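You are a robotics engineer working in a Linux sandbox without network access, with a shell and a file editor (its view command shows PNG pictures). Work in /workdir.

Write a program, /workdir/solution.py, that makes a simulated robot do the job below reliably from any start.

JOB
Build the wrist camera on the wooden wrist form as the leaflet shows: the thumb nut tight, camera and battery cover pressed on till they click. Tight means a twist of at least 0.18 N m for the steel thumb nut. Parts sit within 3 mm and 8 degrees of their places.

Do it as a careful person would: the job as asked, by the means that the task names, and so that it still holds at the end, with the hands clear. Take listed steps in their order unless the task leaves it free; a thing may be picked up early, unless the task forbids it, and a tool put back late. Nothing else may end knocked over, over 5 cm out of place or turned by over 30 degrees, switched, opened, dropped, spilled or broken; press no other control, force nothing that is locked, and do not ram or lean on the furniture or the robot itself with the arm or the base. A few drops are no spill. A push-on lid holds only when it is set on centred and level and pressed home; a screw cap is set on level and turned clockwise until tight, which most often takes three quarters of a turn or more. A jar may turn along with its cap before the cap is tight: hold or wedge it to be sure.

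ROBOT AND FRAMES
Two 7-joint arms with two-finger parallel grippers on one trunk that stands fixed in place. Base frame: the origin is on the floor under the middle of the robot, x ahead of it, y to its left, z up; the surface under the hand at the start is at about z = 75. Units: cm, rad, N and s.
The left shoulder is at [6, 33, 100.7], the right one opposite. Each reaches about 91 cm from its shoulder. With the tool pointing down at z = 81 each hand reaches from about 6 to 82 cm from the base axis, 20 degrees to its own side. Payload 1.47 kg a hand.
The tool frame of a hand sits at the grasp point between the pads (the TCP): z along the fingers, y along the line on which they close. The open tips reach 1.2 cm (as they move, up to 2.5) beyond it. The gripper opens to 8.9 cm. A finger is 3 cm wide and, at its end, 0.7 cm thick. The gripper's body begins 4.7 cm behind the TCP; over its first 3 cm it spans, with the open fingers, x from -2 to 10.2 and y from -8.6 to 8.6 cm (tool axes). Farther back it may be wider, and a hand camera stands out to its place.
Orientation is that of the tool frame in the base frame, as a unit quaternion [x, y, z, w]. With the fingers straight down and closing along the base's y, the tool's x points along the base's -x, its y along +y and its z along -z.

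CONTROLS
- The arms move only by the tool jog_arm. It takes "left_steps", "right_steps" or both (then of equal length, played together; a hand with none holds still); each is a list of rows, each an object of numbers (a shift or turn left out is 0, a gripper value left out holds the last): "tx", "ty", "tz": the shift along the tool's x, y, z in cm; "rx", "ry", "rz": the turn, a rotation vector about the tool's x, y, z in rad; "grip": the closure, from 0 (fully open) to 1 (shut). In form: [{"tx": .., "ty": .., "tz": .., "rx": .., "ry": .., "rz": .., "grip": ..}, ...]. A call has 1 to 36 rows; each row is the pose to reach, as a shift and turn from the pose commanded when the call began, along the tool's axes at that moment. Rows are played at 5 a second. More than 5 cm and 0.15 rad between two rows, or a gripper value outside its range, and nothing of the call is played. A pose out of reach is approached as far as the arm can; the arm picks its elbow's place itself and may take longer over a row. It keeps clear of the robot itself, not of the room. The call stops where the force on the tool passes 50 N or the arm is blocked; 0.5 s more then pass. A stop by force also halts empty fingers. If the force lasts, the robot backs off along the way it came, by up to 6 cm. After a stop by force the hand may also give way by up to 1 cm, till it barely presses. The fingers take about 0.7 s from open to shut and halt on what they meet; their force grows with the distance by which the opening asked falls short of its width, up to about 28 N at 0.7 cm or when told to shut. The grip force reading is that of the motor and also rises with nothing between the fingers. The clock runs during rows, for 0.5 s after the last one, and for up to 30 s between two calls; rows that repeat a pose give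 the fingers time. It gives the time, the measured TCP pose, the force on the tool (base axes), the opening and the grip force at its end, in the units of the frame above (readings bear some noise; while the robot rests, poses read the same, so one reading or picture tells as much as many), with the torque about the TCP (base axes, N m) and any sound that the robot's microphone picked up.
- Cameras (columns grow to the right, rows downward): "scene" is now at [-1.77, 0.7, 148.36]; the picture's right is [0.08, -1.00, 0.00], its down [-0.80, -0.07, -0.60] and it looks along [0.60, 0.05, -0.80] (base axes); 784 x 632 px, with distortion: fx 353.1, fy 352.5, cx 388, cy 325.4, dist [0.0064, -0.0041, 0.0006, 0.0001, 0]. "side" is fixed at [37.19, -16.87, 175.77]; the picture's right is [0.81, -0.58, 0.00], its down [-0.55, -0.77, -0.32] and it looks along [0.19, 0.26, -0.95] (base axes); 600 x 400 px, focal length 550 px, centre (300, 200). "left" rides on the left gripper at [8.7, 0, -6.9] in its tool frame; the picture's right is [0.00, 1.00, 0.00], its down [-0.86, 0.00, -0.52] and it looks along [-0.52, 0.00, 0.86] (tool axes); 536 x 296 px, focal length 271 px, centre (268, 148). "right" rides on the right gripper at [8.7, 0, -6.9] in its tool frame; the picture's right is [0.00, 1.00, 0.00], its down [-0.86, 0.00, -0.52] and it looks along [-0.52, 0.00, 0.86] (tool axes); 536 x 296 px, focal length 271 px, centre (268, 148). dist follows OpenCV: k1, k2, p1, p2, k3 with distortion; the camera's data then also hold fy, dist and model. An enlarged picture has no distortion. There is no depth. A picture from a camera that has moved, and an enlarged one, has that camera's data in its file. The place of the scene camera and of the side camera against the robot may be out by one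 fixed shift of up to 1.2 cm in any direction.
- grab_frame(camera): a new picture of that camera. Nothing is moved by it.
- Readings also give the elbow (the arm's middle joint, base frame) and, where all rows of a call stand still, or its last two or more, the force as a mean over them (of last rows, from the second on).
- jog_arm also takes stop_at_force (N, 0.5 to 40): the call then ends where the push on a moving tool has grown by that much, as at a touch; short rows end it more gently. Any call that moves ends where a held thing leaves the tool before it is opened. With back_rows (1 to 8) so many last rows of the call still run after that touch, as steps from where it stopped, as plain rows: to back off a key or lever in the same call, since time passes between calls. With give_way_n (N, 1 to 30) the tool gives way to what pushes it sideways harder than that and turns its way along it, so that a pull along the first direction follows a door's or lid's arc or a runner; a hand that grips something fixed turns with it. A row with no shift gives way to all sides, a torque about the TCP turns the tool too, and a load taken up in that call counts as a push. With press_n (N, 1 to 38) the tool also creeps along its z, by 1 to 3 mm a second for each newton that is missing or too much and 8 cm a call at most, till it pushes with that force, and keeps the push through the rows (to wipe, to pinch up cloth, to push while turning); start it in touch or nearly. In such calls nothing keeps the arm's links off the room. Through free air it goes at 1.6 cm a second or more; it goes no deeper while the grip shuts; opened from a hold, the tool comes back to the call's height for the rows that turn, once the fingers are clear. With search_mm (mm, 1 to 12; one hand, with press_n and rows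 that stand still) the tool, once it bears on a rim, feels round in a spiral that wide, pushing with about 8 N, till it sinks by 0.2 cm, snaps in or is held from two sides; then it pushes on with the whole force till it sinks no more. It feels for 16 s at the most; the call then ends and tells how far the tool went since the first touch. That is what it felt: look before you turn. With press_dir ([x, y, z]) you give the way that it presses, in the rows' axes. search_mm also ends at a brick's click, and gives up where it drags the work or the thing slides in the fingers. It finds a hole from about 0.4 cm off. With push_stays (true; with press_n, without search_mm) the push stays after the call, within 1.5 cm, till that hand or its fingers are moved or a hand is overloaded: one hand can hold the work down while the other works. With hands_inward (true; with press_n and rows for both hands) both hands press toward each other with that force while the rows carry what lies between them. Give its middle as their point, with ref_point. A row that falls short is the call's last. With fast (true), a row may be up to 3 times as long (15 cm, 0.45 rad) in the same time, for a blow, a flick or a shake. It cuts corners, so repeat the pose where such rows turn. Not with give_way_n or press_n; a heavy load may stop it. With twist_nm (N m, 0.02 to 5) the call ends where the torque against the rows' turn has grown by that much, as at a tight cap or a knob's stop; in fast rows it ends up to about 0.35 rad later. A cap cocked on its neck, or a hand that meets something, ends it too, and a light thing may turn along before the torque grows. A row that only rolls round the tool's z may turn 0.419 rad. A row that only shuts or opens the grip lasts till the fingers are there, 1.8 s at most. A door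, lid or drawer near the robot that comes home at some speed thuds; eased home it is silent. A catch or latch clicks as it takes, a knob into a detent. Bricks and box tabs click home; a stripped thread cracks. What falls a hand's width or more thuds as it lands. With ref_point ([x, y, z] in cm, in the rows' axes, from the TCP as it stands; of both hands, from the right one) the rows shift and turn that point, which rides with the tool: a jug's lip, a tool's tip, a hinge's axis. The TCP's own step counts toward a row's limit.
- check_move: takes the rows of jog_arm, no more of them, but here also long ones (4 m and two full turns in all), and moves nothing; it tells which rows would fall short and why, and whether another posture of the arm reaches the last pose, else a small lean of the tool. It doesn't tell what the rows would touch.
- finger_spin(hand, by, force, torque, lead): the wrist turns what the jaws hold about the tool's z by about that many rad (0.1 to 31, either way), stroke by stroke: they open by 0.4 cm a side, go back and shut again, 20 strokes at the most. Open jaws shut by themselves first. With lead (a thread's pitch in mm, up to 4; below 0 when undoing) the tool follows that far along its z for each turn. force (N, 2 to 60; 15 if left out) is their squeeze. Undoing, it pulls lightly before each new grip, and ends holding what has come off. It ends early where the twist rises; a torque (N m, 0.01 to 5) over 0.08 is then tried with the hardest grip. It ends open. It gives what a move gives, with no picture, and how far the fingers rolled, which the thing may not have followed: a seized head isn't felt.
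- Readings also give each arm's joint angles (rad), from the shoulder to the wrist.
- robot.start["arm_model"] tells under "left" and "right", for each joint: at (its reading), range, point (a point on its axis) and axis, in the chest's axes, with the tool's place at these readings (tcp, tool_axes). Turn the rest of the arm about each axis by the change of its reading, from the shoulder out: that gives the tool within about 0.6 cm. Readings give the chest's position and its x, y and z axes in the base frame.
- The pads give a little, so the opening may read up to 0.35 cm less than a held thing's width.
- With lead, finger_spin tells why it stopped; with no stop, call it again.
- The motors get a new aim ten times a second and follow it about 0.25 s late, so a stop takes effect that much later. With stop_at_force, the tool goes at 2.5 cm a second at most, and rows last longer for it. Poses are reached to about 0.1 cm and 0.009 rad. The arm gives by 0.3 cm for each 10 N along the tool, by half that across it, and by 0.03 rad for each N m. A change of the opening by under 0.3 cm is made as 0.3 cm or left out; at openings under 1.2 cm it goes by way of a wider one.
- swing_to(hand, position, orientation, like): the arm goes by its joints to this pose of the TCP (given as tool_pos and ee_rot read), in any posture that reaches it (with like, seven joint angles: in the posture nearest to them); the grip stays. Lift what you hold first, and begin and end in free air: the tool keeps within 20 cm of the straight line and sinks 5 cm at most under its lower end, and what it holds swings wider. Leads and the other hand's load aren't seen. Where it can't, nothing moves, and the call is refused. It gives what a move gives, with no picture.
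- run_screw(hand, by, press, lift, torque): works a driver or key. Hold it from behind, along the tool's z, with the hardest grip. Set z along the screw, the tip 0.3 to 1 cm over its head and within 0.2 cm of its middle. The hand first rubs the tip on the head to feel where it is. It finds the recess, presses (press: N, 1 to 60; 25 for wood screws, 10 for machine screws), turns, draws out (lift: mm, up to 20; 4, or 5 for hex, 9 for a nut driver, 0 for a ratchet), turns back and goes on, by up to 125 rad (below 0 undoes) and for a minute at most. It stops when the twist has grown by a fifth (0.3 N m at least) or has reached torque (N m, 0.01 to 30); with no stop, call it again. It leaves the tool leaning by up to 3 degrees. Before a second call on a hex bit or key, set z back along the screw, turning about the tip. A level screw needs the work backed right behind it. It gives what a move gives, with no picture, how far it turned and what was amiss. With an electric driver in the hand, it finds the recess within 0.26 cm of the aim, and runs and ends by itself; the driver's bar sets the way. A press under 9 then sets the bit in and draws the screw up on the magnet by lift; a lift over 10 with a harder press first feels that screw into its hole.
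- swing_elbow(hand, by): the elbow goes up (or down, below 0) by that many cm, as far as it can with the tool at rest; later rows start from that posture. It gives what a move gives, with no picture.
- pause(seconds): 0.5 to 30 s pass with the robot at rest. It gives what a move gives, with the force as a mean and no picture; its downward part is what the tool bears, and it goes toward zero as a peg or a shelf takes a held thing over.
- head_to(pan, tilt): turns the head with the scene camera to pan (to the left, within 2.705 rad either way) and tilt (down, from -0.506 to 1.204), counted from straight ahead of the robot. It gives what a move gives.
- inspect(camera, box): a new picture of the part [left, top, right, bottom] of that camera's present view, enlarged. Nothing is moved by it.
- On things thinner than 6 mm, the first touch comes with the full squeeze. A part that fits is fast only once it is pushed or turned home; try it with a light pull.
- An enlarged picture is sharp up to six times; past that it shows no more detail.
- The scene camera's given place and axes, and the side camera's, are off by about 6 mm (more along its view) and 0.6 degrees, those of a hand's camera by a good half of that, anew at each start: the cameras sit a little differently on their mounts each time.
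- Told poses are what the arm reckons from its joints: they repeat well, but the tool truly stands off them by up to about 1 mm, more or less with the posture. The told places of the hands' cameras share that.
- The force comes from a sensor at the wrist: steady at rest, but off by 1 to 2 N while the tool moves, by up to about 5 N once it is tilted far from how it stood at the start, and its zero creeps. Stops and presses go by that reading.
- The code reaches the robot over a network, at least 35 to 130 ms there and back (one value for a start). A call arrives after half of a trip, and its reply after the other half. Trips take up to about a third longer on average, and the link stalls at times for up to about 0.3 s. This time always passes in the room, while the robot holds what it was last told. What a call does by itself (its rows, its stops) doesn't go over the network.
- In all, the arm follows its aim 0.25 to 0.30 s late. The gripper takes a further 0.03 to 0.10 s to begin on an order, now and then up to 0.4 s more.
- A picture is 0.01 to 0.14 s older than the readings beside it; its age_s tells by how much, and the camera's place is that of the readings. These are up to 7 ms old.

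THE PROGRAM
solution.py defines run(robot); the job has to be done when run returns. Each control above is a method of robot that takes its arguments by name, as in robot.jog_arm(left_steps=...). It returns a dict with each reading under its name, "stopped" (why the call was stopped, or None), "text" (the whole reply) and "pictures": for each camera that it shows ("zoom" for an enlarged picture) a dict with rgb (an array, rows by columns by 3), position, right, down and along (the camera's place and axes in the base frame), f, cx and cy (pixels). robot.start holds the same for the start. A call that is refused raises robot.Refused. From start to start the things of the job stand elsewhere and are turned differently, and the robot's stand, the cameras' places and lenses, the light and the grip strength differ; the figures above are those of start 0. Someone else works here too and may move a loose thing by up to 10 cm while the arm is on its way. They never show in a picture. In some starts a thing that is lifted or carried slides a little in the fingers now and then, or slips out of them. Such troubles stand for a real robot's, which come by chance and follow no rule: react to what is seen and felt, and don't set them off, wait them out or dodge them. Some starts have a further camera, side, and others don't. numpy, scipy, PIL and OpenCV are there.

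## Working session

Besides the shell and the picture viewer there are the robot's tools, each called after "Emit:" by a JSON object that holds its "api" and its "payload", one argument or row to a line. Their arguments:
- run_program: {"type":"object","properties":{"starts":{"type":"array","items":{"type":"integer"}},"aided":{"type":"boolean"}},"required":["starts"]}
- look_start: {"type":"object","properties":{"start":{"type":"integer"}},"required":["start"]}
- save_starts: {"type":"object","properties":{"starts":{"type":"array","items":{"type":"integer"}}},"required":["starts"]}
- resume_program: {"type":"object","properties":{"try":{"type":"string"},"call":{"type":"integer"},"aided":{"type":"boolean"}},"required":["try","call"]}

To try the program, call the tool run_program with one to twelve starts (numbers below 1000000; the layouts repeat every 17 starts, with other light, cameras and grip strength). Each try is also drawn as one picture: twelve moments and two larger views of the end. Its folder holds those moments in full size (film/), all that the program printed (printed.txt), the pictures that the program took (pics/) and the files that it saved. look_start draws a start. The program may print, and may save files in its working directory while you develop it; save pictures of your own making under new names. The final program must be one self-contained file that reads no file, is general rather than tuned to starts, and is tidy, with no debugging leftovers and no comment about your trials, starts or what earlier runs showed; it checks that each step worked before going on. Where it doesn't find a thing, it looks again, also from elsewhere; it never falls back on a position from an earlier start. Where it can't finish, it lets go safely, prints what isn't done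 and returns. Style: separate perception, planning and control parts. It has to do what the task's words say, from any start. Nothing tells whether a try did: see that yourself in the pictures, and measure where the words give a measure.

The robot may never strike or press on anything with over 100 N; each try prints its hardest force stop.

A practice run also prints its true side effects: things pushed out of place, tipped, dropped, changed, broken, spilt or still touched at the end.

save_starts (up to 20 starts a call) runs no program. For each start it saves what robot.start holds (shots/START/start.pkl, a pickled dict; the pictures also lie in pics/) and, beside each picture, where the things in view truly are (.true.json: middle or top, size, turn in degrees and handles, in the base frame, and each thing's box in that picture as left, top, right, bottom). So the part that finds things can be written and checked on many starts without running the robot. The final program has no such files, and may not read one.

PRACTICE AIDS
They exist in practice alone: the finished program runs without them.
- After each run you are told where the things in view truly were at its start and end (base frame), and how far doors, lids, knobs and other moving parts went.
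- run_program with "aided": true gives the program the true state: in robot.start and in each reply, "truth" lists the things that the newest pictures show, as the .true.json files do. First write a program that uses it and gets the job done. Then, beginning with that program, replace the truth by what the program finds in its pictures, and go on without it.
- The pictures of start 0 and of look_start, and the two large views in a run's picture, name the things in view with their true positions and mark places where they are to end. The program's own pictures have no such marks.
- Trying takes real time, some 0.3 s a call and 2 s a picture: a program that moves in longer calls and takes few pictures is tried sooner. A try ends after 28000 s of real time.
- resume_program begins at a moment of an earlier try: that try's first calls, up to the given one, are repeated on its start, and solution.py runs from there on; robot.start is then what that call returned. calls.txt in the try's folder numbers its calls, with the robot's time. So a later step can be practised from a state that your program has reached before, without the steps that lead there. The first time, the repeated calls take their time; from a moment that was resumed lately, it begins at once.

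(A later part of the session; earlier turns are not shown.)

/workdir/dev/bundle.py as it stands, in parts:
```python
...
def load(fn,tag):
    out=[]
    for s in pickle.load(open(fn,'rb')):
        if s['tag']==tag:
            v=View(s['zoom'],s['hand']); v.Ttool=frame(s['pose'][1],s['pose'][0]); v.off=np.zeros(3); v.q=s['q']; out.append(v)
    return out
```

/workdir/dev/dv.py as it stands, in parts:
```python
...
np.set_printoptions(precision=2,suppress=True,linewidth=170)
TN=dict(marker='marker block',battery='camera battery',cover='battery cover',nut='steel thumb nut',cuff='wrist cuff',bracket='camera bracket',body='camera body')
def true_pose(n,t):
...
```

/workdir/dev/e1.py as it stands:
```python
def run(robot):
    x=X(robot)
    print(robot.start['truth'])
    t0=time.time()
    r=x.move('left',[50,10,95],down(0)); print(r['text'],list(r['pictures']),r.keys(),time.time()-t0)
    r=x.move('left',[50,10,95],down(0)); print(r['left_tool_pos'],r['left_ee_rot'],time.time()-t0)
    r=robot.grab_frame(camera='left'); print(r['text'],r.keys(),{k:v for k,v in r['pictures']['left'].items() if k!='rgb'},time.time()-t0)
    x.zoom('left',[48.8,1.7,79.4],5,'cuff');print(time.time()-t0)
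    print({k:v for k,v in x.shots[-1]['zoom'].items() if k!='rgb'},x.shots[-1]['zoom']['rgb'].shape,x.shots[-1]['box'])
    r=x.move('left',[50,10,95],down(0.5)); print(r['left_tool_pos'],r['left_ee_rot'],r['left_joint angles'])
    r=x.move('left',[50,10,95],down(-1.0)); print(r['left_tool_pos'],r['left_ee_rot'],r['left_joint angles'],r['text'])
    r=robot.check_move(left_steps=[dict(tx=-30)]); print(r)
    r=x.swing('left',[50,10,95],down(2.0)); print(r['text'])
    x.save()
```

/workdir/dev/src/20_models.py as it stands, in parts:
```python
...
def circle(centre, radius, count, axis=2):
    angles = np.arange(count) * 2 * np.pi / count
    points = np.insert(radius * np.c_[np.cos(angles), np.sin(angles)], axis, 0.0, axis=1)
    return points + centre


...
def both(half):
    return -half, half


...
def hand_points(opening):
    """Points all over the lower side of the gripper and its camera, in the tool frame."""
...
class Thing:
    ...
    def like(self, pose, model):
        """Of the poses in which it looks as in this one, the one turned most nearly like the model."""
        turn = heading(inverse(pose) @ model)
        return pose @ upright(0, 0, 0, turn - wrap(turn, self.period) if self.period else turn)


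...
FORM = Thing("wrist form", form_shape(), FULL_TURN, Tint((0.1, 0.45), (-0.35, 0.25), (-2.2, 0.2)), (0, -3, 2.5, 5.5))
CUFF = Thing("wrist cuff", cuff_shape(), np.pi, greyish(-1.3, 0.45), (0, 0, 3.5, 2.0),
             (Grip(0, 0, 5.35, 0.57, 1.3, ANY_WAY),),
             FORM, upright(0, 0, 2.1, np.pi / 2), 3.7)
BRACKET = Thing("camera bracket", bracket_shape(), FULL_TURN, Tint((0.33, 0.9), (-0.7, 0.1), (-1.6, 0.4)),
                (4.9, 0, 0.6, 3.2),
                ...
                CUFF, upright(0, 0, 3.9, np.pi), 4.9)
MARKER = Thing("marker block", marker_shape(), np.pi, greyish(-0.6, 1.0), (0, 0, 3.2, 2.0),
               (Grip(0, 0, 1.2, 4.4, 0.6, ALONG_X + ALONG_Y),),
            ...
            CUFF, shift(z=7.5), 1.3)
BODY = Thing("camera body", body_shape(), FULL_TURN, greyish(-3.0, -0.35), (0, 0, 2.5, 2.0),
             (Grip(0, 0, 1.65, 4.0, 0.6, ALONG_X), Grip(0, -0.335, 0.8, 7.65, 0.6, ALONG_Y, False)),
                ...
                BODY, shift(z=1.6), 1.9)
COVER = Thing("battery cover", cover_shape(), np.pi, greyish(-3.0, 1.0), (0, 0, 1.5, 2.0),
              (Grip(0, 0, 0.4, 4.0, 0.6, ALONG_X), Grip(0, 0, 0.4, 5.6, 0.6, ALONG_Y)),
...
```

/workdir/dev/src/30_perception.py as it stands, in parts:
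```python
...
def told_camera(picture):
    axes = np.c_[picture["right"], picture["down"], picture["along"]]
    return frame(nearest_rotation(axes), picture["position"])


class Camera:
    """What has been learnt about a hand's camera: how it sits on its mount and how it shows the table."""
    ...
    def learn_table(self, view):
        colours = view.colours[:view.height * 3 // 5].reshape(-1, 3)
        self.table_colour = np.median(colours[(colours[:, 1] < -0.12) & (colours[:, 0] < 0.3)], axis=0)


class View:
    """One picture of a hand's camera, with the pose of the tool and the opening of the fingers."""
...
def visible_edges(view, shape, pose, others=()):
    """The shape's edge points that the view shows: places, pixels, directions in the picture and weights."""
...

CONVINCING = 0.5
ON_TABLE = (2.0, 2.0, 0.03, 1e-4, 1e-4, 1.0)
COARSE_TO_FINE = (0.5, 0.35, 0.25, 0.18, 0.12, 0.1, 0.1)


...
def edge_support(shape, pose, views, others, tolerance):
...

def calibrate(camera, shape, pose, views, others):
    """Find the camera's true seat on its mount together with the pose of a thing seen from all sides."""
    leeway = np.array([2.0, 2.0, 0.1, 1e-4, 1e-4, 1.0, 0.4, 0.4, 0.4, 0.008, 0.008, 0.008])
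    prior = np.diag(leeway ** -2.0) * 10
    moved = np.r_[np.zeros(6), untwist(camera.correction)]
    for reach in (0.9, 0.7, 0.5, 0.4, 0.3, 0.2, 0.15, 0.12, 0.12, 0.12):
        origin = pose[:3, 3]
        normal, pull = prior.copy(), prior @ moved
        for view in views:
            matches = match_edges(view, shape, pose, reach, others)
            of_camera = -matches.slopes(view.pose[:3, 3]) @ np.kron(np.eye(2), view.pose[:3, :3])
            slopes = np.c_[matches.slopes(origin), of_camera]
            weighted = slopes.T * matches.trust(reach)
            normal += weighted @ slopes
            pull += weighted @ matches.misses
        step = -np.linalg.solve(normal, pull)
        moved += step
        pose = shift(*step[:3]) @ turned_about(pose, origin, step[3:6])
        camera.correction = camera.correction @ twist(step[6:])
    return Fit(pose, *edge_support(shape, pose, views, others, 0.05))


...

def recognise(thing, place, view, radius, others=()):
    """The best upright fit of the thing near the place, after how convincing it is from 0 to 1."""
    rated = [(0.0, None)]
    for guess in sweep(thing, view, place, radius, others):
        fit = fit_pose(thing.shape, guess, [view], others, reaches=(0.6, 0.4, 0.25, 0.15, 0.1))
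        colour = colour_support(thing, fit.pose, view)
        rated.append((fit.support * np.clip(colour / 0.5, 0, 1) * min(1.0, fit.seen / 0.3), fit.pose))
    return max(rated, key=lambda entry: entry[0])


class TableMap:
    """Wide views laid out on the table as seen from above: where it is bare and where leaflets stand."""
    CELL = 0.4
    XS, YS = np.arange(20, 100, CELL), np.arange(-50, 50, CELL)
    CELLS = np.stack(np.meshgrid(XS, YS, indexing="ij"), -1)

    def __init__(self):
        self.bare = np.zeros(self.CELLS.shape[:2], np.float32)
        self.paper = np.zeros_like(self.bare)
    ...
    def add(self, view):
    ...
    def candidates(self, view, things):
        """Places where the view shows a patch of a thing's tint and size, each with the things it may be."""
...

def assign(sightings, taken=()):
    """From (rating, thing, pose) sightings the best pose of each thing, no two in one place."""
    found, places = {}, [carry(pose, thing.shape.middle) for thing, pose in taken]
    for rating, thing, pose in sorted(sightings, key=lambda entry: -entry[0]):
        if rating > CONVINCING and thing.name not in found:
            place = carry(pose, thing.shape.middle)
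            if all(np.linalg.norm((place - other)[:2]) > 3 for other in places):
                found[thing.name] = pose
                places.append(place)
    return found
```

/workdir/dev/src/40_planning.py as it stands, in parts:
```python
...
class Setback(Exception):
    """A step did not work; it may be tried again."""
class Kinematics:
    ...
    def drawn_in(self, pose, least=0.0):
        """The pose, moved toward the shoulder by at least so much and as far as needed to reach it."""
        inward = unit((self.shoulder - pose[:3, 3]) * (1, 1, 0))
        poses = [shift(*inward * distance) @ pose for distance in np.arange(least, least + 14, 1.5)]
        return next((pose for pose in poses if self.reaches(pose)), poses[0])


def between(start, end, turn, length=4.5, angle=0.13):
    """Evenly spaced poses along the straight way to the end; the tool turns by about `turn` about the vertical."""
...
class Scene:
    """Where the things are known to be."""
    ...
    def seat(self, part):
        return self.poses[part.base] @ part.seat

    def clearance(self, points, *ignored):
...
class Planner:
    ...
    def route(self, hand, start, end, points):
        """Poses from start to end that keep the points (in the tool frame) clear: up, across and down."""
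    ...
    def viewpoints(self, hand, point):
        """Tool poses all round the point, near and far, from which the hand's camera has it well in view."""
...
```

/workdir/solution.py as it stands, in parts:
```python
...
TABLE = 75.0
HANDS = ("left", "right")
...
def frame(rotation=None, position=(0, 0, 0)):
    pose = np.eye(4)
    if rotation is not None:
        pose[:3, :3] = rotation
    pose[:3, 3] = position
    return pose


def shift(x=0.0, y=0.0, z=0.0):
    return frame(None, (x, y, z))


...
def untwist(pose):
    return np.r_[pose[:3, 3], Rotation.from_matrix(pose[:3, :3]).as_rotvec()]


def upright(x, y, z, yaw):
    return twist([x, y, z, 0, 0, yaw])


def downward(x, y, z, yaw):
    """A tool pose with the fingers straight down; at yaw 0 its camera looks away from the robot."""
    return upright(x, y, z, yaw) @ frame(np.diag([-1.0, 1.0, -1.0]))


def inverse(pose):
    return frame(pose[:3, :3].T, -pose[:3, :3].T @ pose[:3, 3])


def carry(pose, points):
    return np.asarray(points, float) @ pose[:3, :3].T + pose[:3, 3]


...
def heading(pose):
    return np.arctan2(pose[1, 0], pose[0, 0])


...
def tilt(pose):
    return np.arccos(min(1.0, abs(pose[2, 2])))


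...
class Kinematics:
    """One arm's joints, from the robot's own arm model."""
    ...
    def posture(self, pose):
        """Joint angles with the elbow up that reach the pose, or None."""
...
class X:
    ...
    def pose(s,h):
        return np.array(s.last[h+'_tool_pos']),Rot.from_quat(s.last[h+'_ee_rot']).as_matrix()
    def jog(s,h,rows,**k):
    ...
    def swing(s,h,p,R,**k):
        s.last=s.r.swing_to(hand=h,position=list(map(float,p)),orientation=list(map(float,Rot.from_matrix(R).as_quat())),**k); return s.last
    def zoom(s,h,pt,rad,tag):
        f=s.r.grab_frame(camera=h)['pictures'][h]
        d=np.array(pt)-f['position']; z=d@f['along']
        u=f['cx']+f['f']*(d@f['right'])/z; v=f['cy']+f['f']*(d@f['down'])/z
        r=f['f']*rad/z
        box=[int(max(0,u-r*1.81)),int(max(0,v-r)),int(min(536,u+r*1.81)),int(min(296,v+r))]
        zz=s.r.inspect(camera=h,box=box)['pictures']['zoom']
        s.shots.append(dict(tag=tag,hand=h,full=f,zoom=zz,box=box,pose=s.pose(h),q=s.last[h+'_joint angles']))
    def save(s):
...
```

```bash
cd /workdir/dev; python3 - <<'E'
p='src/30_perception.py'; s=open(p).read()
a=s.index('def assign(')
s=s[:a]+'''def assign(sightings, least):
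    """From (rating, thing, pose) sightings the best pose of each thing, no two in one place."""
    found, places = {}, []
    for rating, thing, pose in sorted(sightings, key=lambda entry: -entry[0]):
        if rating > least and thing not in found:
            place = carry(pose, thing.shape.middle)
            if all(np.linalg.norm((place - other)[:2]) > 3 for other in places):
                found[thing] = pose
                places.append(place)
    return found
'''
s=s.replace('''class TableMap:''','''def right_way_round(thing, pose, views, others):
    """The pose, or the one turned back to front if the views bear that out better."""
    if thing.front is None:
        return pose

    def evidence(pose):
        support, seen = edge_support(thing.front, pose, views, [(thing.shape, pose), *others], 0.08)
        return (support - 0.45) * seen

    return max((pose, pose @ upright(0, 0, 0, np.pi)), key=evidence)


class TableMap:''')
s=s.replace('''CONVINCING = 0.5
ON_TABLE = (2.0, 2.0, 0.03, 1e-4, 1e-4, 1.0)
''','''CONVINCING = 0.5
ON_TABLE = (2.0, 2.0, 0.003, 1e-5, 1e-5, 1.0)
LOOSE = (0.1, 0.1, 0.02, 0.003, 0.003, 0.05)
''')
open(p,'w').write(s)
E
cat > src/50_control.py <<'E'
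# ======================================================================================
# Control: one arm's moves, gripper and camera.
# ======================================================================================

class Arm:
    AXES = ("tx", "ty", "tz", "rx", "ry", "rz")

    def __init__(self, robot, hand):
        self.robot, self.hand = robot, hand
        self.kinematics = Kinematics(robot.start, hand)
        self.camera = Camera()
        self.offset = np.zeros(3)
        self.load = self.load_pose = None
        self.parked = False
        self.note(robot.start)

    def note(self, reply):
        self.reply = reply
        rotation = Rotation.from_quat(reply[f"{self.hand}_ee_rot"]).as_matrix()
        self.pose = frame(rotation, reply[f"{self.hand}_tool_pos"] + self.offset)
        self.opening = reply[f"{self.hand}_width"]
        self.joints = np.array(reply[f"{self.hand}_joint angles"])
        return reply["stopped"]

    def outline(self):
        """Points of the hand and of what it holds, in the tool frame."""
        points = hand_points(round(self.opening, 1))
        return points if self.load is None else np.r_[points, carry(self.load_pose, self.load.shape.points)]

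    def jog(self, poses, opening=None, **options):
        """Go through the poses. Returns why the robot stopped early, or None."""
        self.parked = False
        for first in range(0, len(poses), 20):
            rows = [dict(zip(self.AXES, untwist(inverse(self.pose) @ pose).tolist())) for pose in poses[first:first + 20]]
            if opening is not None:
                rows[0]["grip"] = 1 - opening / OPENING
            if self.note(self.robot.jog_arm(**{f"{self.hand}_steps": rows}, **options)):
                return self.reply["stopped"]
        return None

    def move(self, target, step=2.0, **options):
        """Go straight to a pose close by, in rows of this length."""
        return self.jog(between(self.pose, target, 0.0, step, 0.1), **options)

    def rise(self, height, step=1.0):
        return self.move(shift(z=height) @ self.pose, step)

    def open_to(self, opening):
        self.jog([self.pose], opening)

    def swing(self, pose):
        """Go to the pose by the joints and end with the elbow up."""
        self.parked = False
        return self.note(self.robot.swing_to(
            hand=self.hand, position=pose[:3, 3].tolist(), like=self.kinematics.posture(pose).tolist(),
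            orientation=Rotation.from_matrix(pose[:3, :3]).as_quat().tolist()))

    def view(self, reply, name):
        """The reply's picture as a view. The camera's told place gives the tool's pose more finely than its reading."""
        self.note(reply)
        view = View(reply["pictures"][name], self.camera, self.opening)
        self.offset = view.tool[:3, 3] - reply[f"{self.hand}_tool_pos"]
        self.pose = view.tool
        return view

    def look(self):
        view = self.view(self.robot.grab_frame(camera=self.hand), self.hand)
        if self.camera.table_colour is None:
            self.camera.learn_table(view)
        return view

    def zoom(self, points, margin):
        """An enlarged view of the points and of so many cm around them."""
        wide = self.robot.start["pictures"][self.hand]
        size = np.array(wide["rgb"].shape[1::-1])
        local = carry(inverse(self.pose @ CAMERA_MOUNT @ self.camera.correction), points)
        depths = local[:, 2:].clip(3)
        pixels = (wide["cx"], wide["cy"]) + wide["f"] * local[:, :2] / depths
        border = wide["f"] * margin / depths
        low, high = (pixels - border).min(0).clip(0, size), (pixels + border).max(0).clip(0, size)
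        half = np.clip(np.max((high - low) / size), 0.2, 1.0) * size / 2
        middle = np.clip((low + high) / 2, half, size - half)
        box = np.r_[middle - half, middle + half].round().astype(int).tolist()
        return self.view(self.robot.inspect(camera=self.hand, box=box), "zoom")

    def look_at(self, thing, pose, margin=0.8):
        view = self.zoom(carry(pose, thing.shape.corners), margin)
        if self.load not in (None, thing):
            view.blockers.append((self.load.shape, view.tool @ self.load_pose))
        return view

    def settle(self, target, tolerance=0.03):
        """Go to a pose close by, and correct what the arm falls short by."""
        for _ in range(4):
            error = untwist(inverse(self.pose) @ target)
            if np.linalg.norm(error[:2]) < tolerance and abs(error[2]) < 0.1 and np.linalg.norm(error[3:]) < 0.005:
                return
            if self.move(target, 1.0):
                raise Setback("the hand met something")
            self.look()
E
cat > src/60_job.py <<'E'
# ======================================================================================
# The job
# ======================================================================================

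STATIONS = (("left", 58, 17, 105, 0.25), ("left", 33, 17, 108, 0.1), ("right", 58, -17, 105, -0.25),
            ("right", 33, -17, 108, -0.1), ("right", 48, -4, 104, -1.2), ("right", 52, -28, 103, 1.4),
            ("left", 48, 4, 104, 1.2), ("left", 52, 28, 103, -1.4), ("left", 58, 0, 101, 2.8),
            ("left", 24, 12, 108, 0.0), ("right", 24, -12, 108, 0.0))


class Job:
    def __init__(self, robot):
        self.arms = {hand: Arm(robot, hand) for hand in HANDS}
        self.scene = Scene()
        self.planner = Planner(self.scene, {hand: arm.kinematics for hand, arm in self.arms.items()})
        self.done = []

    # ---- getting about ----

    def travel(self, arm, target, opening=None):
        for other in self.arms.values():
            if other is not arm:
                self.park(other)
        stopped = arm.jog(self.planner.route(arm.hand, arm.pose, target, arm.outline()), opening)
        if stopped:
            raise Setback(stopped)

    def park(self, arm):
        if not arm.parked:
            side = arm.kinematics.side
            place = downward(30, 38 * side, TABLE + 30, 1.3 * side)
            if arm.pose[2, 3] < TABLE + 28 or arm.pose[0, 3] > 50:
                arm.jog(self.planner.route(arm.hand, arm.pose, place, arm.outline()))
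            arm.swing(place)
            arm.parked = True

    # ---- finding things ----

    def sight(self, arm, wanted, sightings):
        """Add what the hand's camera shows of the wanted things to the sightings."""
        scene, view = self.scene, arm.look()
        scene.table.add(view)
        middle = scene.poses[FORM][:2, 3] if FORM in scene.poses else view.tool[:2, 3]
        groups = scene.table.candidates(view, [thing for thing in wanted if thing not in assign(sightings, 0.72)])
        for group in sorted(groups, key=lambda group: np.linalg.norm(group[0][1] - middle)):
            sure = assign(sightings, 0.72)
            known, place = {**scene.poses, **sure}, np.r_[group[0][1], TABLE + 2]
            group = [(thing, spot) for thing, spot in group if thing not in sure]
            if not group or any(np.linalg.norm(carry(pose, thing.spot[:3])[:2] - place[:2]) < 2.5
                                for thing, pose in known.items()):
                continue
            close = arm.zoom(place[None], max(thing.shape.radius for thing, _ in group) + 2)
            others = [(thing.shape, pose) for thing, pose in known.items()]
            for thing, spot in group:
                rating, pose = recognise(thing, spot, close, 0.8 * thing.spot[3] + 0.5, others)
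                if pose is not None:
                    sightings.append((rating, thing, right_way_round(thing, pose, [close], others)))

    def search(self, wanted, stations=STATIONS, at_least=1):
        """Look from one station after another till the wanted things are found."""
        sightings = []
        for count, (hand, *place) in enumerate(stations, 1):
            arm = self.arms[hand]
            self.travel(arm, arm.kinematics.drawn_in(downward(*place)), OPENING)
            self.sight(arm, wanted, sightings)
            if count >= at_least and len(assign(sightings, 0.72 if count < 2 else 0.62)) == len(wanted):
                break
        self.scene.poses.update(assign(sightings, CONVINCING))

    def learn_cameras(self):
        """Find the wrist form, and let each hand's camera learn from it how it sits on its mount."""
        self.search([FORM])
        if FORM not in self.scene.poses:
            raise Setback("the wrist form is nowhere to be seen")
        for arm in self.arms.values():
            form, views = self.scene.poses[FORM], []
            for pose in self.planner.viewpoints(arm.hand, carry(form, FORM.spot[:3])):
                self.travel(arm, pose, OPENING)
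                arm.look()
                views.append(arm.look_at(FORM, form, 1.5))
            fit = calibrate(arm.camera, FORM.shape, form, views, ())
            if fit.support < 0.4:
                del self.scene.poses[FORM]
                raise Setback("the wrist form does not look as expected")
            self.scene.poses[FORM] = fit.pose

    # ---- taking a part ----

    def locate(self, arm, part):
        """Look closely at a part that stands on the table, and note its pose."""
        expected, others = self.scene.poses[part], self.scene.others(part)
        view = arm.look_at(part, expected, 2.0)
        rating, pose = recognise(part, carry(expected, part.spot[:3]), view, 1.5, others)
        if rating < CONVINCING:
            del self.scene.poses[part]
            raise Setback(f"the {part.name} is no longer where it was")
        pose = part.like(right_way_round(part, pose, [view], others), expected)
        self.scene.poses[part] = pose
        change = untwist(inverse(expected) @ pose)
        if np.linalg.norm(change[:2]) > 0.8 or abs(change[5]) > 0.15:
            raise Setback(f"the {part.name} has moved")

    def pick(self, arm, transfer):
        part, grip, scene = transfer.part, transfer.grip, self.scene

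        def tool(height):
            return shift(z=height) @ scene.poses[part] @ transfer.grasp

        clear = part.shape.size[2] - grip.tips + 0.8
        self.travel(arm, arm.kinematics.drawn_in(tool(clear + 4)), grip.opening)
        self.locate(arm, part)
        arm.move(tool(clear))
        self.locate(arm, part)
        arm.settle(tool(clear), 0.05)
        if arm.move(tool(0), 0.25, stop_at_force=6) and arm.pose[2, 3] > tool(0.25)[2, 3]:
            self.planner.failed.append(tool(0))
            raise Setback(f"the fingers met something on their way to the {part.name}")
        arm.open_to(0.0)
        view = arm.look_at(part, scene.poses[part])
        fit = fit_pose(part.shape, scene.poses[part], [view], scene.others(part))
        if abs(arm.opening - grip.width + 0.1) > 0.35 or fit.support < 0.4:
            self.planner.failed.append(tool(0))
            raise Setback(f"the fingers did not close on the {part.name}")
        arm.load, arm.load_pose = part, inverse(view.tool) @ fit.pose
        del scene.poses[part]
        arm.rise(2.0, 0.5)

    def check_load(self, arm):
        """Note how the part sits in the fingers now."""
        view = arm.look_at(arm.load, arm.pose @ arm.load_pose)
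        fit = fit_pose(arm.load.shape, view.tool @ arm.load_pose, [view], (), (0.3, 0.3, 0.3, 0.05, 0.05, 0.05))
        return fit

    def release(self, arm, grip):
        part = arm.load
        self.scene.poses[part] = arm.pose @ arm.load_pose
        arm.load = None
        arm.open_to(grip.opening)
        arm.rise(part.shape.size[2] - grip.tips + 1.0, 0.7)

    def set_down(self, arm, transfer):
        tool = transfer.target @ inverse(arm.load_pose)
        self.travel(arm, shift(z=2.0) @ tool)
        arm.move(shift(z=-0.3) @ tool, 0.15, stop_at_force=4)
        self.release(arm, transfer.grip)

    # ---- fitting a part ----

    def measure(self, thing, views):
        fit = fit_pose(thing.shape, self.scene.poses[thing], views, self.scene.others(thing),
                       ON_TABLE if thing is FORM else LOOSE)
        if fit.support < 0.35:
            raise Setback(f"the {thing.name} is not where it was")
        self.scene.poses[thing] = fit.pose
        return fit

    def insert(self, arm, transfer):
        part, scene = transfer.part, self.scene

        def tool(height):
            return shift(z=height) @ part.like(scene.seat(part), transfer.target) @ inverse(arm.load_pose)

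        views = []
        aside = [arm.kinematics.drawn_in(tool(part.entry + 2.5) @ shift(y=y)) for y in both(6.0)]
        aside = [pose for pose in aside if scene.clearance(carry(pose, arm.outline())) > 1.0]
        for pose in aside + [arm.kinematics.drawn_in(tool(part.entry + 2.5))]:
            self.travel(arm, pose)
            views.append(arm.look_at(part.base, scene.poses[part.base]))
        self.measure(part.base, views)
        self.check_load(arm)
        arm.move(tool(part.entry + 0.5), 0.7)
        views.append(arm.look_at(part.base, scene.poses[part.base]))
        self.measure(part.base, views)
        self.check_load(arm)
        arm.settle(tool(part.entry + 0.5))
        arm.move(tool(-0.3), 0.12, stop_at_force=5)
        arm.look()
        return arm.pose[2, 3] - tool(0)[2, 3]

    def fit(self, arm, transfer):
        part = transfer.part
        height = self.insert(arm, transfer)
        if part is NUT:
            for _ in range(4):
                arm.note(arm.robot.finger_spin(hand=arm.hand, by=31, force=15, torque=0.3, lead=1.0))
                if arm.reply["stopped"]:
                    break
        if part in (BODY, COVER):
            arm.jog([arm.pose] * 12, press_n=25)
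        self.release(arm, transfer.grip)
        self.scene.poses[part] = part.like(self.scene.poses[part], self.scene.seat(part))
        arm.move(arm.kinematics.drawn_in(shift(z=2.5) @ arm.pose))
        self.measure(part, [arm.look_at(part, self.scene.poses[part])])

    def let_go(self, arm):
        arm.load = None
        arm.open_to(min(OPENING, arm.opening + 1.2))
        arm.rise(4.0)

    def build(self, part):
        for _ in range(8):
            if part not in self.scene.poses:
                self.search([part])
            if part not in self.scene.poses:
                raise Setback(f"the {part.name} is nowhere to be seen")
            transfer = self.planner.transfer(part)
            arm = self.arms[transfer.hand]
            try:
                self.pick(arm, transfer)
                if transfer.onto_seat:
                    self.fit(arm, transfer)
                    return
                self.set_down(arm, transfer)
            except Setback as setback:
                print(f"Trying again: {setback}.")
                self.let_go(arm)
        raise Setback(f"the {part.name} would not go on")

    def work(self):
        for arm in self.arms.values():
            self.park(arm)
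        self.learn_cameras()
        self.search(PARTS, at_least=4)
        for part in PARTS:
            self.build(part)
            self.done.append(part)
        for arm in self.arms.values():
            self.park(arm)


def run(robot):
    job = Job(robot)
    try:
        job.work()
    except Setback as setback:
        print(f"Stopped: {setback}.")
E
cat > trace.py <<'E'


# ---------------- dev trace ----------------
import time as _time, pickle as _pickle, traceback as _tb
np.set_printoptions(precision=3,suppress=True,linewidth=200)
_LOG=open('log.txt','w'); _T0=_time.time(); _TRUTH={}; _IMS=[]; _STATE={'t':0,'n':0}
def _log(*a):
    _LOG.write(f"[{_STATE['n']:4d} {_STATE['t']:6.1f}] "+' '.join(str(x) for x in a)+'\n'); _LOG.flush()
_TN={'marker block':MARKER,'camera battery':BATTERY,'battery cover':COVER,'steel thumb nut':NUT,'wrist cuff':CUFF,'camera bracket':BRACKET,'camera body':BODY}
def _ps(T): return f"({T[0,3]:.2f},{T[1,3]:.2f},{T[2,3]:.2f} yaw{np.degrees(heading(T)):.1f} tilt{np.degrees(tilt(T)):.1f})"
def _tr(th):
    t=_TRUTH.get(th)
    return '' if t is None else f" truth c{t['centre']} yaw{t['yaw']} tilt{t['tilt']} z{t['foot_top_z']}"
def _ov(view,items,label,others=()):
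    im=view.rgb.copy()
    for k,(sh,T) in enumerate(items):
        _,px,_,_=visible_edges(view,sh,T,others)
        for u in px: cv2.circle(im,(int(round(u[0]*4)),int(round(u[1]*4))),2,[(0,255,0),(255,0,255),(0,255,255)][k%3],-1,shift=2)
    cv2.putText(im,f"{_STATE['n']} {label}",(4,14),0,.45,(255,255,0),1)
    cv2.imwrite(f"ov_{len(_IMS):03d}.jpg",im[...,::-1],[1,90]); _IMS.append(label)
    return len(_IMS)-1
class _Robot:
    def __init__(s,r): s._r=r; s.start=r.start; s.Refused=r.Refused
    def __getattr__(s,name):
        f=getattr(s._r,name)
        def g(**k):
            r=f(**k); _STATE['n']+=1; _STATE['t']=r.get('t',_STATE['t'])
            for t in r.get('truth') or []:
                if t['name'] in _TN: _TRUTH[_TN[t['name']]]=t
            if name not in('grab_frame','inspect'):
                h=k.get('hand') or ('left' if 'left_steps' in k else 'right')
                rows=k.get(h+'_steps'); opts={a:b for a,b in k.items() if not a.endswith('steps') and a not in('hand','like','position','orientation')}
                extra=[l for l in r['text'].split('\n') if l and not l.startswith(('t:','left_','right_','chest','head '))]
                if opts or extra or r['stopped'] or VERBOSE:
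                    _log('  ',name,h,len(rows) if rows else '',opts,'->',r[h+'_tool_pos'],'w',r[h+'_width'],'F',r[h+'_force'],'M',r[h+'_ft_torque'],'q',np.round(r[h+'_joint angles'],2) if VERBOSE else '',extra,'STOP' if r['stopped'] else '',{a:r[a] for a in r if a not in s.start and a not in('truth',)})
            return r
        return g
VERBOSE=True
def _wrap(cls,name,after=None,before=None):
    f=getattr(cls,name)
    def g(self,*a,**k):
        if before: before(self,*a,**k)
        try: r=f(self,*a,**k)
        except Setback as e:
            _log('SETBACK in',name,e); raise
        if after: after(self,r,*a,**k)
        return r
    setattr(cls,name,g)
_wrap(Job,'search',lambda s,r,w,*a,**k:[_log('found',t.name,_ps(s.scene.poses[t]) if t in s.scene.poses else None,_tr(t)) for t in w],lambda s,w,*a,**k:_log('search',[t.name for t in w],f'real {_time.time()-_T0:.0f}'))
_wrap(Job,'sight',lambda s,r,arm,w,S:_log('sightings',[(t.name.split()[-1],round(float(a),2),p[:2,3].round().tolist()) for a,t,p in S if a>.45],len(S)))
_wrap(Job,'pick',None,lambda s,arm,t:_log('PICK',t.part.name,t.hand,t.part.grips.index(t.grip),'seat' if t.onto_seat else 'relay',_ps(t.target),f'real {_time.time()-_T0:.0f}'))
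_wrap(Job,'locate',lambda s,r,arm,p:_log('locate',p.name,_ps(s.scene.poses[p]),_tr(p)))
_wrap(Job,'insert',lambda s,r,arm,t:_log('insert height',r,_tr(t.part)))
_wrap(Job,'check_load',lambda s,r,arm:_log('load change',untwist(inverse(arm.pose)@r.pose@inverse(arm.load_pose)),'in part frame',untwist(inverse(arm.pose@arm.load_pose)@r.pose)))
_fit=fit_pose
def fit_pose(shape,guess,views,others=(),leeway=ON_TABLE,reaches=COARSE_TO_FINE,tolerance=0.05):
    r=_fit(shape,guess,views,others,leeway,reaches,tolerance)
    import sys
    who=sys._getframe(1).f_code.co_name
    if who!='recognise':
        th=next((t for t in (FORM,*PARTS) if t.shape is shape),None); nm=th.name if th else '?'
        i=_ov(views[-1],[(shape,r.pose)],f'{who} {nm} {r.support:.2f}',others)
        _log(f'fit[{who}] ov{i}',nm,_ps(r.pose),f'sup {r.support:.2f} seen {r.seen:.2f} moved',untwist(inverse(guess)@r.pose),_tr(th))
    return r
_cal=calibrate
def calibrate(camera,shape,pose,views,others):
    r=_cal(camera,shape,pose,views,others)
    for v in views: _ov(v,[(shape,r.pose)],'cal')
    _log('calibrate',_ps(r.pose),f'sup {r.support:.2f}',untwist(camera.correction)); return r
_run=run
def run(robot):
    try: _run(_Robot(robot))
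    except Exception: _log(_tb.format_exc()); raise
    _log('end',f'real {_time.time()-_T0:.0f}')
E
cat > build.sh <<'E'
#!/bin/bash
# build.sh [dev]
cd /workdir/dev
python3 - "$@" <<'P'
import glob,sys
s='\n\n'.join(open(f).read().rstrip('\n')+'\n' for f in sorted(glob.glob('src/*.py')))
for extra in sys.argv[1:]: s+=open(extra+'.py').read()
open('/workdir/solution.py','w').write(s)
compile(s,'solution.py','exec')
P
E
chmod +x build.sh; ./build.sh trace; wc /workdir/solution.py
```

```text
 1468  7580 67731 /workdir/solution.py
```

Emit:
{"api": "run_program", "payload": {
  "starts": [0],
  "aided": true
}}

```text
start 0: the program crashed; ended at 8 s after 4 calls; force stops 0; side effects: none; picture: runs/010_start0/film.png
truly, at the start (base frame, cm): wrist cuff middle [48.8, 1.7, 79.4], turned -91.0 degrees; camera bracket middle [43.7, 13.6, 75.8], turned 172.0 degrees; marker block middle [53.5, 31.6, 76.6], turned 98.0 degrees; camera battery middle [48.0, -6.7, 76.3], turned -105.0 degrees; steel thumb nut middle [69.3, -9.6, 75.7], turned -105.0 degrees; camera body middle [65.1, 14.2, 76.7], turned 159.0 degrees; battery cover middle [65.5, -28.0, 75.8], turned 135.0 degrees; charging box lid middle [62.5, -39.5, 76.7], turned 0.0 degrees
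truly, at the end (base frame, cm): wrist cuff middle [48.8, 1.7, 79.4], turned -91.0 degrees; camera bracket middle [43.7, 13.6, 75.8], turned 172.0 degrees; marker block middle [53.5, 31.6, 76.6], turned 98.0 degrees; camera battery middle [48.0, -6.7, 76.3], turned -105.0 degrees; steel thumb nut middle [69.3, -9.6, 75.7], turned -105.0 degrees; camera body middle [65.1, 14.2, 76.7], turned 159.0 degrees; battery cover middle [65.5, -28.0, 75.8], turned 135.0 degrees; leaflet middle [88.0, 1.3, 88.3], turned -92.0 degrees; charging box lid middle [62.5, -39.5, 76.7], turned 0.0 degrees
Traceback (most recent call last):
  File "solution.py", line 1466, in run
    try: _run(_Robot(robot))
         ~~~~^^^^^^^^^^^^^^^
  File "solution.py", line 1392, in run
    job.work()
    ~~~~~~~~^^
  File "solution.py", line 1380, in work
    self.learn_cameras()
    ~~~~~~~~~~~~~~~~~~^^
  File "solution.py", line 1230, in learn_cameras
    self.search([FORM])
    ~~~~~~~~~~~^^^^^^^^
  File "solution.py", line 1437, in g
    try: r=f(self,*a,**k)
           ~^^^^^^^^^^^^^
  File "solution.py", line 1223, in search
    self.sight(arm, wanted, sightings)
    ~~~~~~~~~~^^^^^^^^^^^^^^^^^^^^^^^^
  File "solution.py", line 1437, in g
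    try: r=f(self,*a,**k)
           ~^^^^^^^^^^^^^
  File "solution.py", line 1199, in sight
    scene, view = self.scene, arm.look()
                              ~~~~~~~~^^
  File "solution.py", line 1123, in look
    view = self.view(self.robot.grab_frame(camera=self.hand), self.hand)
  File "solution.py", line 1116, in view
    self.note(reply)
    ~~~~~~~~~^^^^^^^
  File "solution.py", line 1075, in note
    rotation = Rotation.from_quat(reply[f"{self.hand}_ee_rot"]).as_matrix()
                                  ~~~~~^^^^^^^^^^^^^^^^^^^^^^^
KeyError: 'left_ee_rot'
```

```bash
cd /workdir/dev; python3 - <<'E'
p='src/50_control.py'; s=open(p).read()
s=s.replace('''    def view(self, reply, name):
        """The reply's picture as a view. The camera's told place gives the tool's pose more finely than its reading."""
        self.note(reply)
        view = View(reply["pictures"][name], self.camera, self.opening)
        self.offset = view.tool[:3, 3] - reply[f"{self.hand}_tool_pos"]
''','''    def view(self, picture):
        """The picture as a view. The camera's told place gives the tool's pose more finely than its reading."""
        view = View(picture, self.camera, self.opening)
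        self.offset = view.tool[:3, 3] - self.reply[f"{self.hand}_tool_pos"]
''').replace('self.view(self.robot.grab_frame(camera=self.hand), self.hand)','self.view(self.robot.grab_frame(camera=self.hand)["pictures"][self.hand])').replace('self.view(self.robot.inspect(camera=self.hand, box=box), "zoom")','self.view(self.robot.inspect(camera=self.hand, box=box)["pictures"]["zoom"])')
open(p,'w').write(s)
E
./build.sh trace
```

```text
(no output)
```

Emit:
{"api": "run_program", "payload": {
  "starts": [0],
  "aided": true
}}

```text
start 0: the program ran to its end; ended at 619 s after 385 calls; force stops 0; side effects: none; picture: runs/011_start0/film.png
truly, at the start (base frame, cm): wrist cuff middle [48.8, 1.7, 79.4], turned -91.0 degrees; camera bracket middle [43.7, 13.6, 75.8], turned 172.0 degrees; marker block middle [53.5, 31.6, 76.6], turned 98.0 degrees; camera battery middle [48.0, -6.7, 76.3], turned -105.0 degrees; steel thumb nut middle [69.3, -9.6, 75.7], turned -105.0 degrees; camera body middle [65.1, 14.2, 76.7], turned 159.0 degrees; battery cover middle [65.5, -28.0, 75.8], turned 135.0 degrees; charging box lid middle [62.5, -39.5, 76.7], turned 0.0 degrees
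truly, at the end (base frame, cm): wrist cuff middle [58.6, 2.0, 81.6], turned -89.0 degrees; camera bracket middle [58.6, -1.7, 82.0], turned -89.0 degrees; marker block middle [58.6, 2.1, 83.3], turned 91.0 degrees; camera battery middle [58.7, -5.1, 84.6], turned 91.0 degrees; steel thumb nut middle [58.6, 2.0, 85.6], turned 16.0 degrees; camera body middle [58.3, -5.1, 83.4], turned -89.0 degrees; battery cover middle [58.7, -5.1, 85.7], turned -89.0 degrees; drive card middle [40.0, 57.3, 77.1], turned 0.0 degrees; cooler fan middle [28.5, 60.0, 75.6], turned -100.0 degrees; memory stick middle [40.0, 60.9, 77.4], turned -90.0 degrees; card holder middle [40.0, 63.5, 76.0], turned -90.0 degrees; black thumb nut middle [50.0, 58.5, 75.7], turned 90.0 degrees; heat sink middle [28.5, 70.0, 76.0], turned -84.0 degrees; charging box lid middle [62.5, -39.5, 76.7], turned 0.0 degrees
Trying again: stopped in row 11 (left hand): the held thing left the tool; the commanded pose is now the measured one.
```

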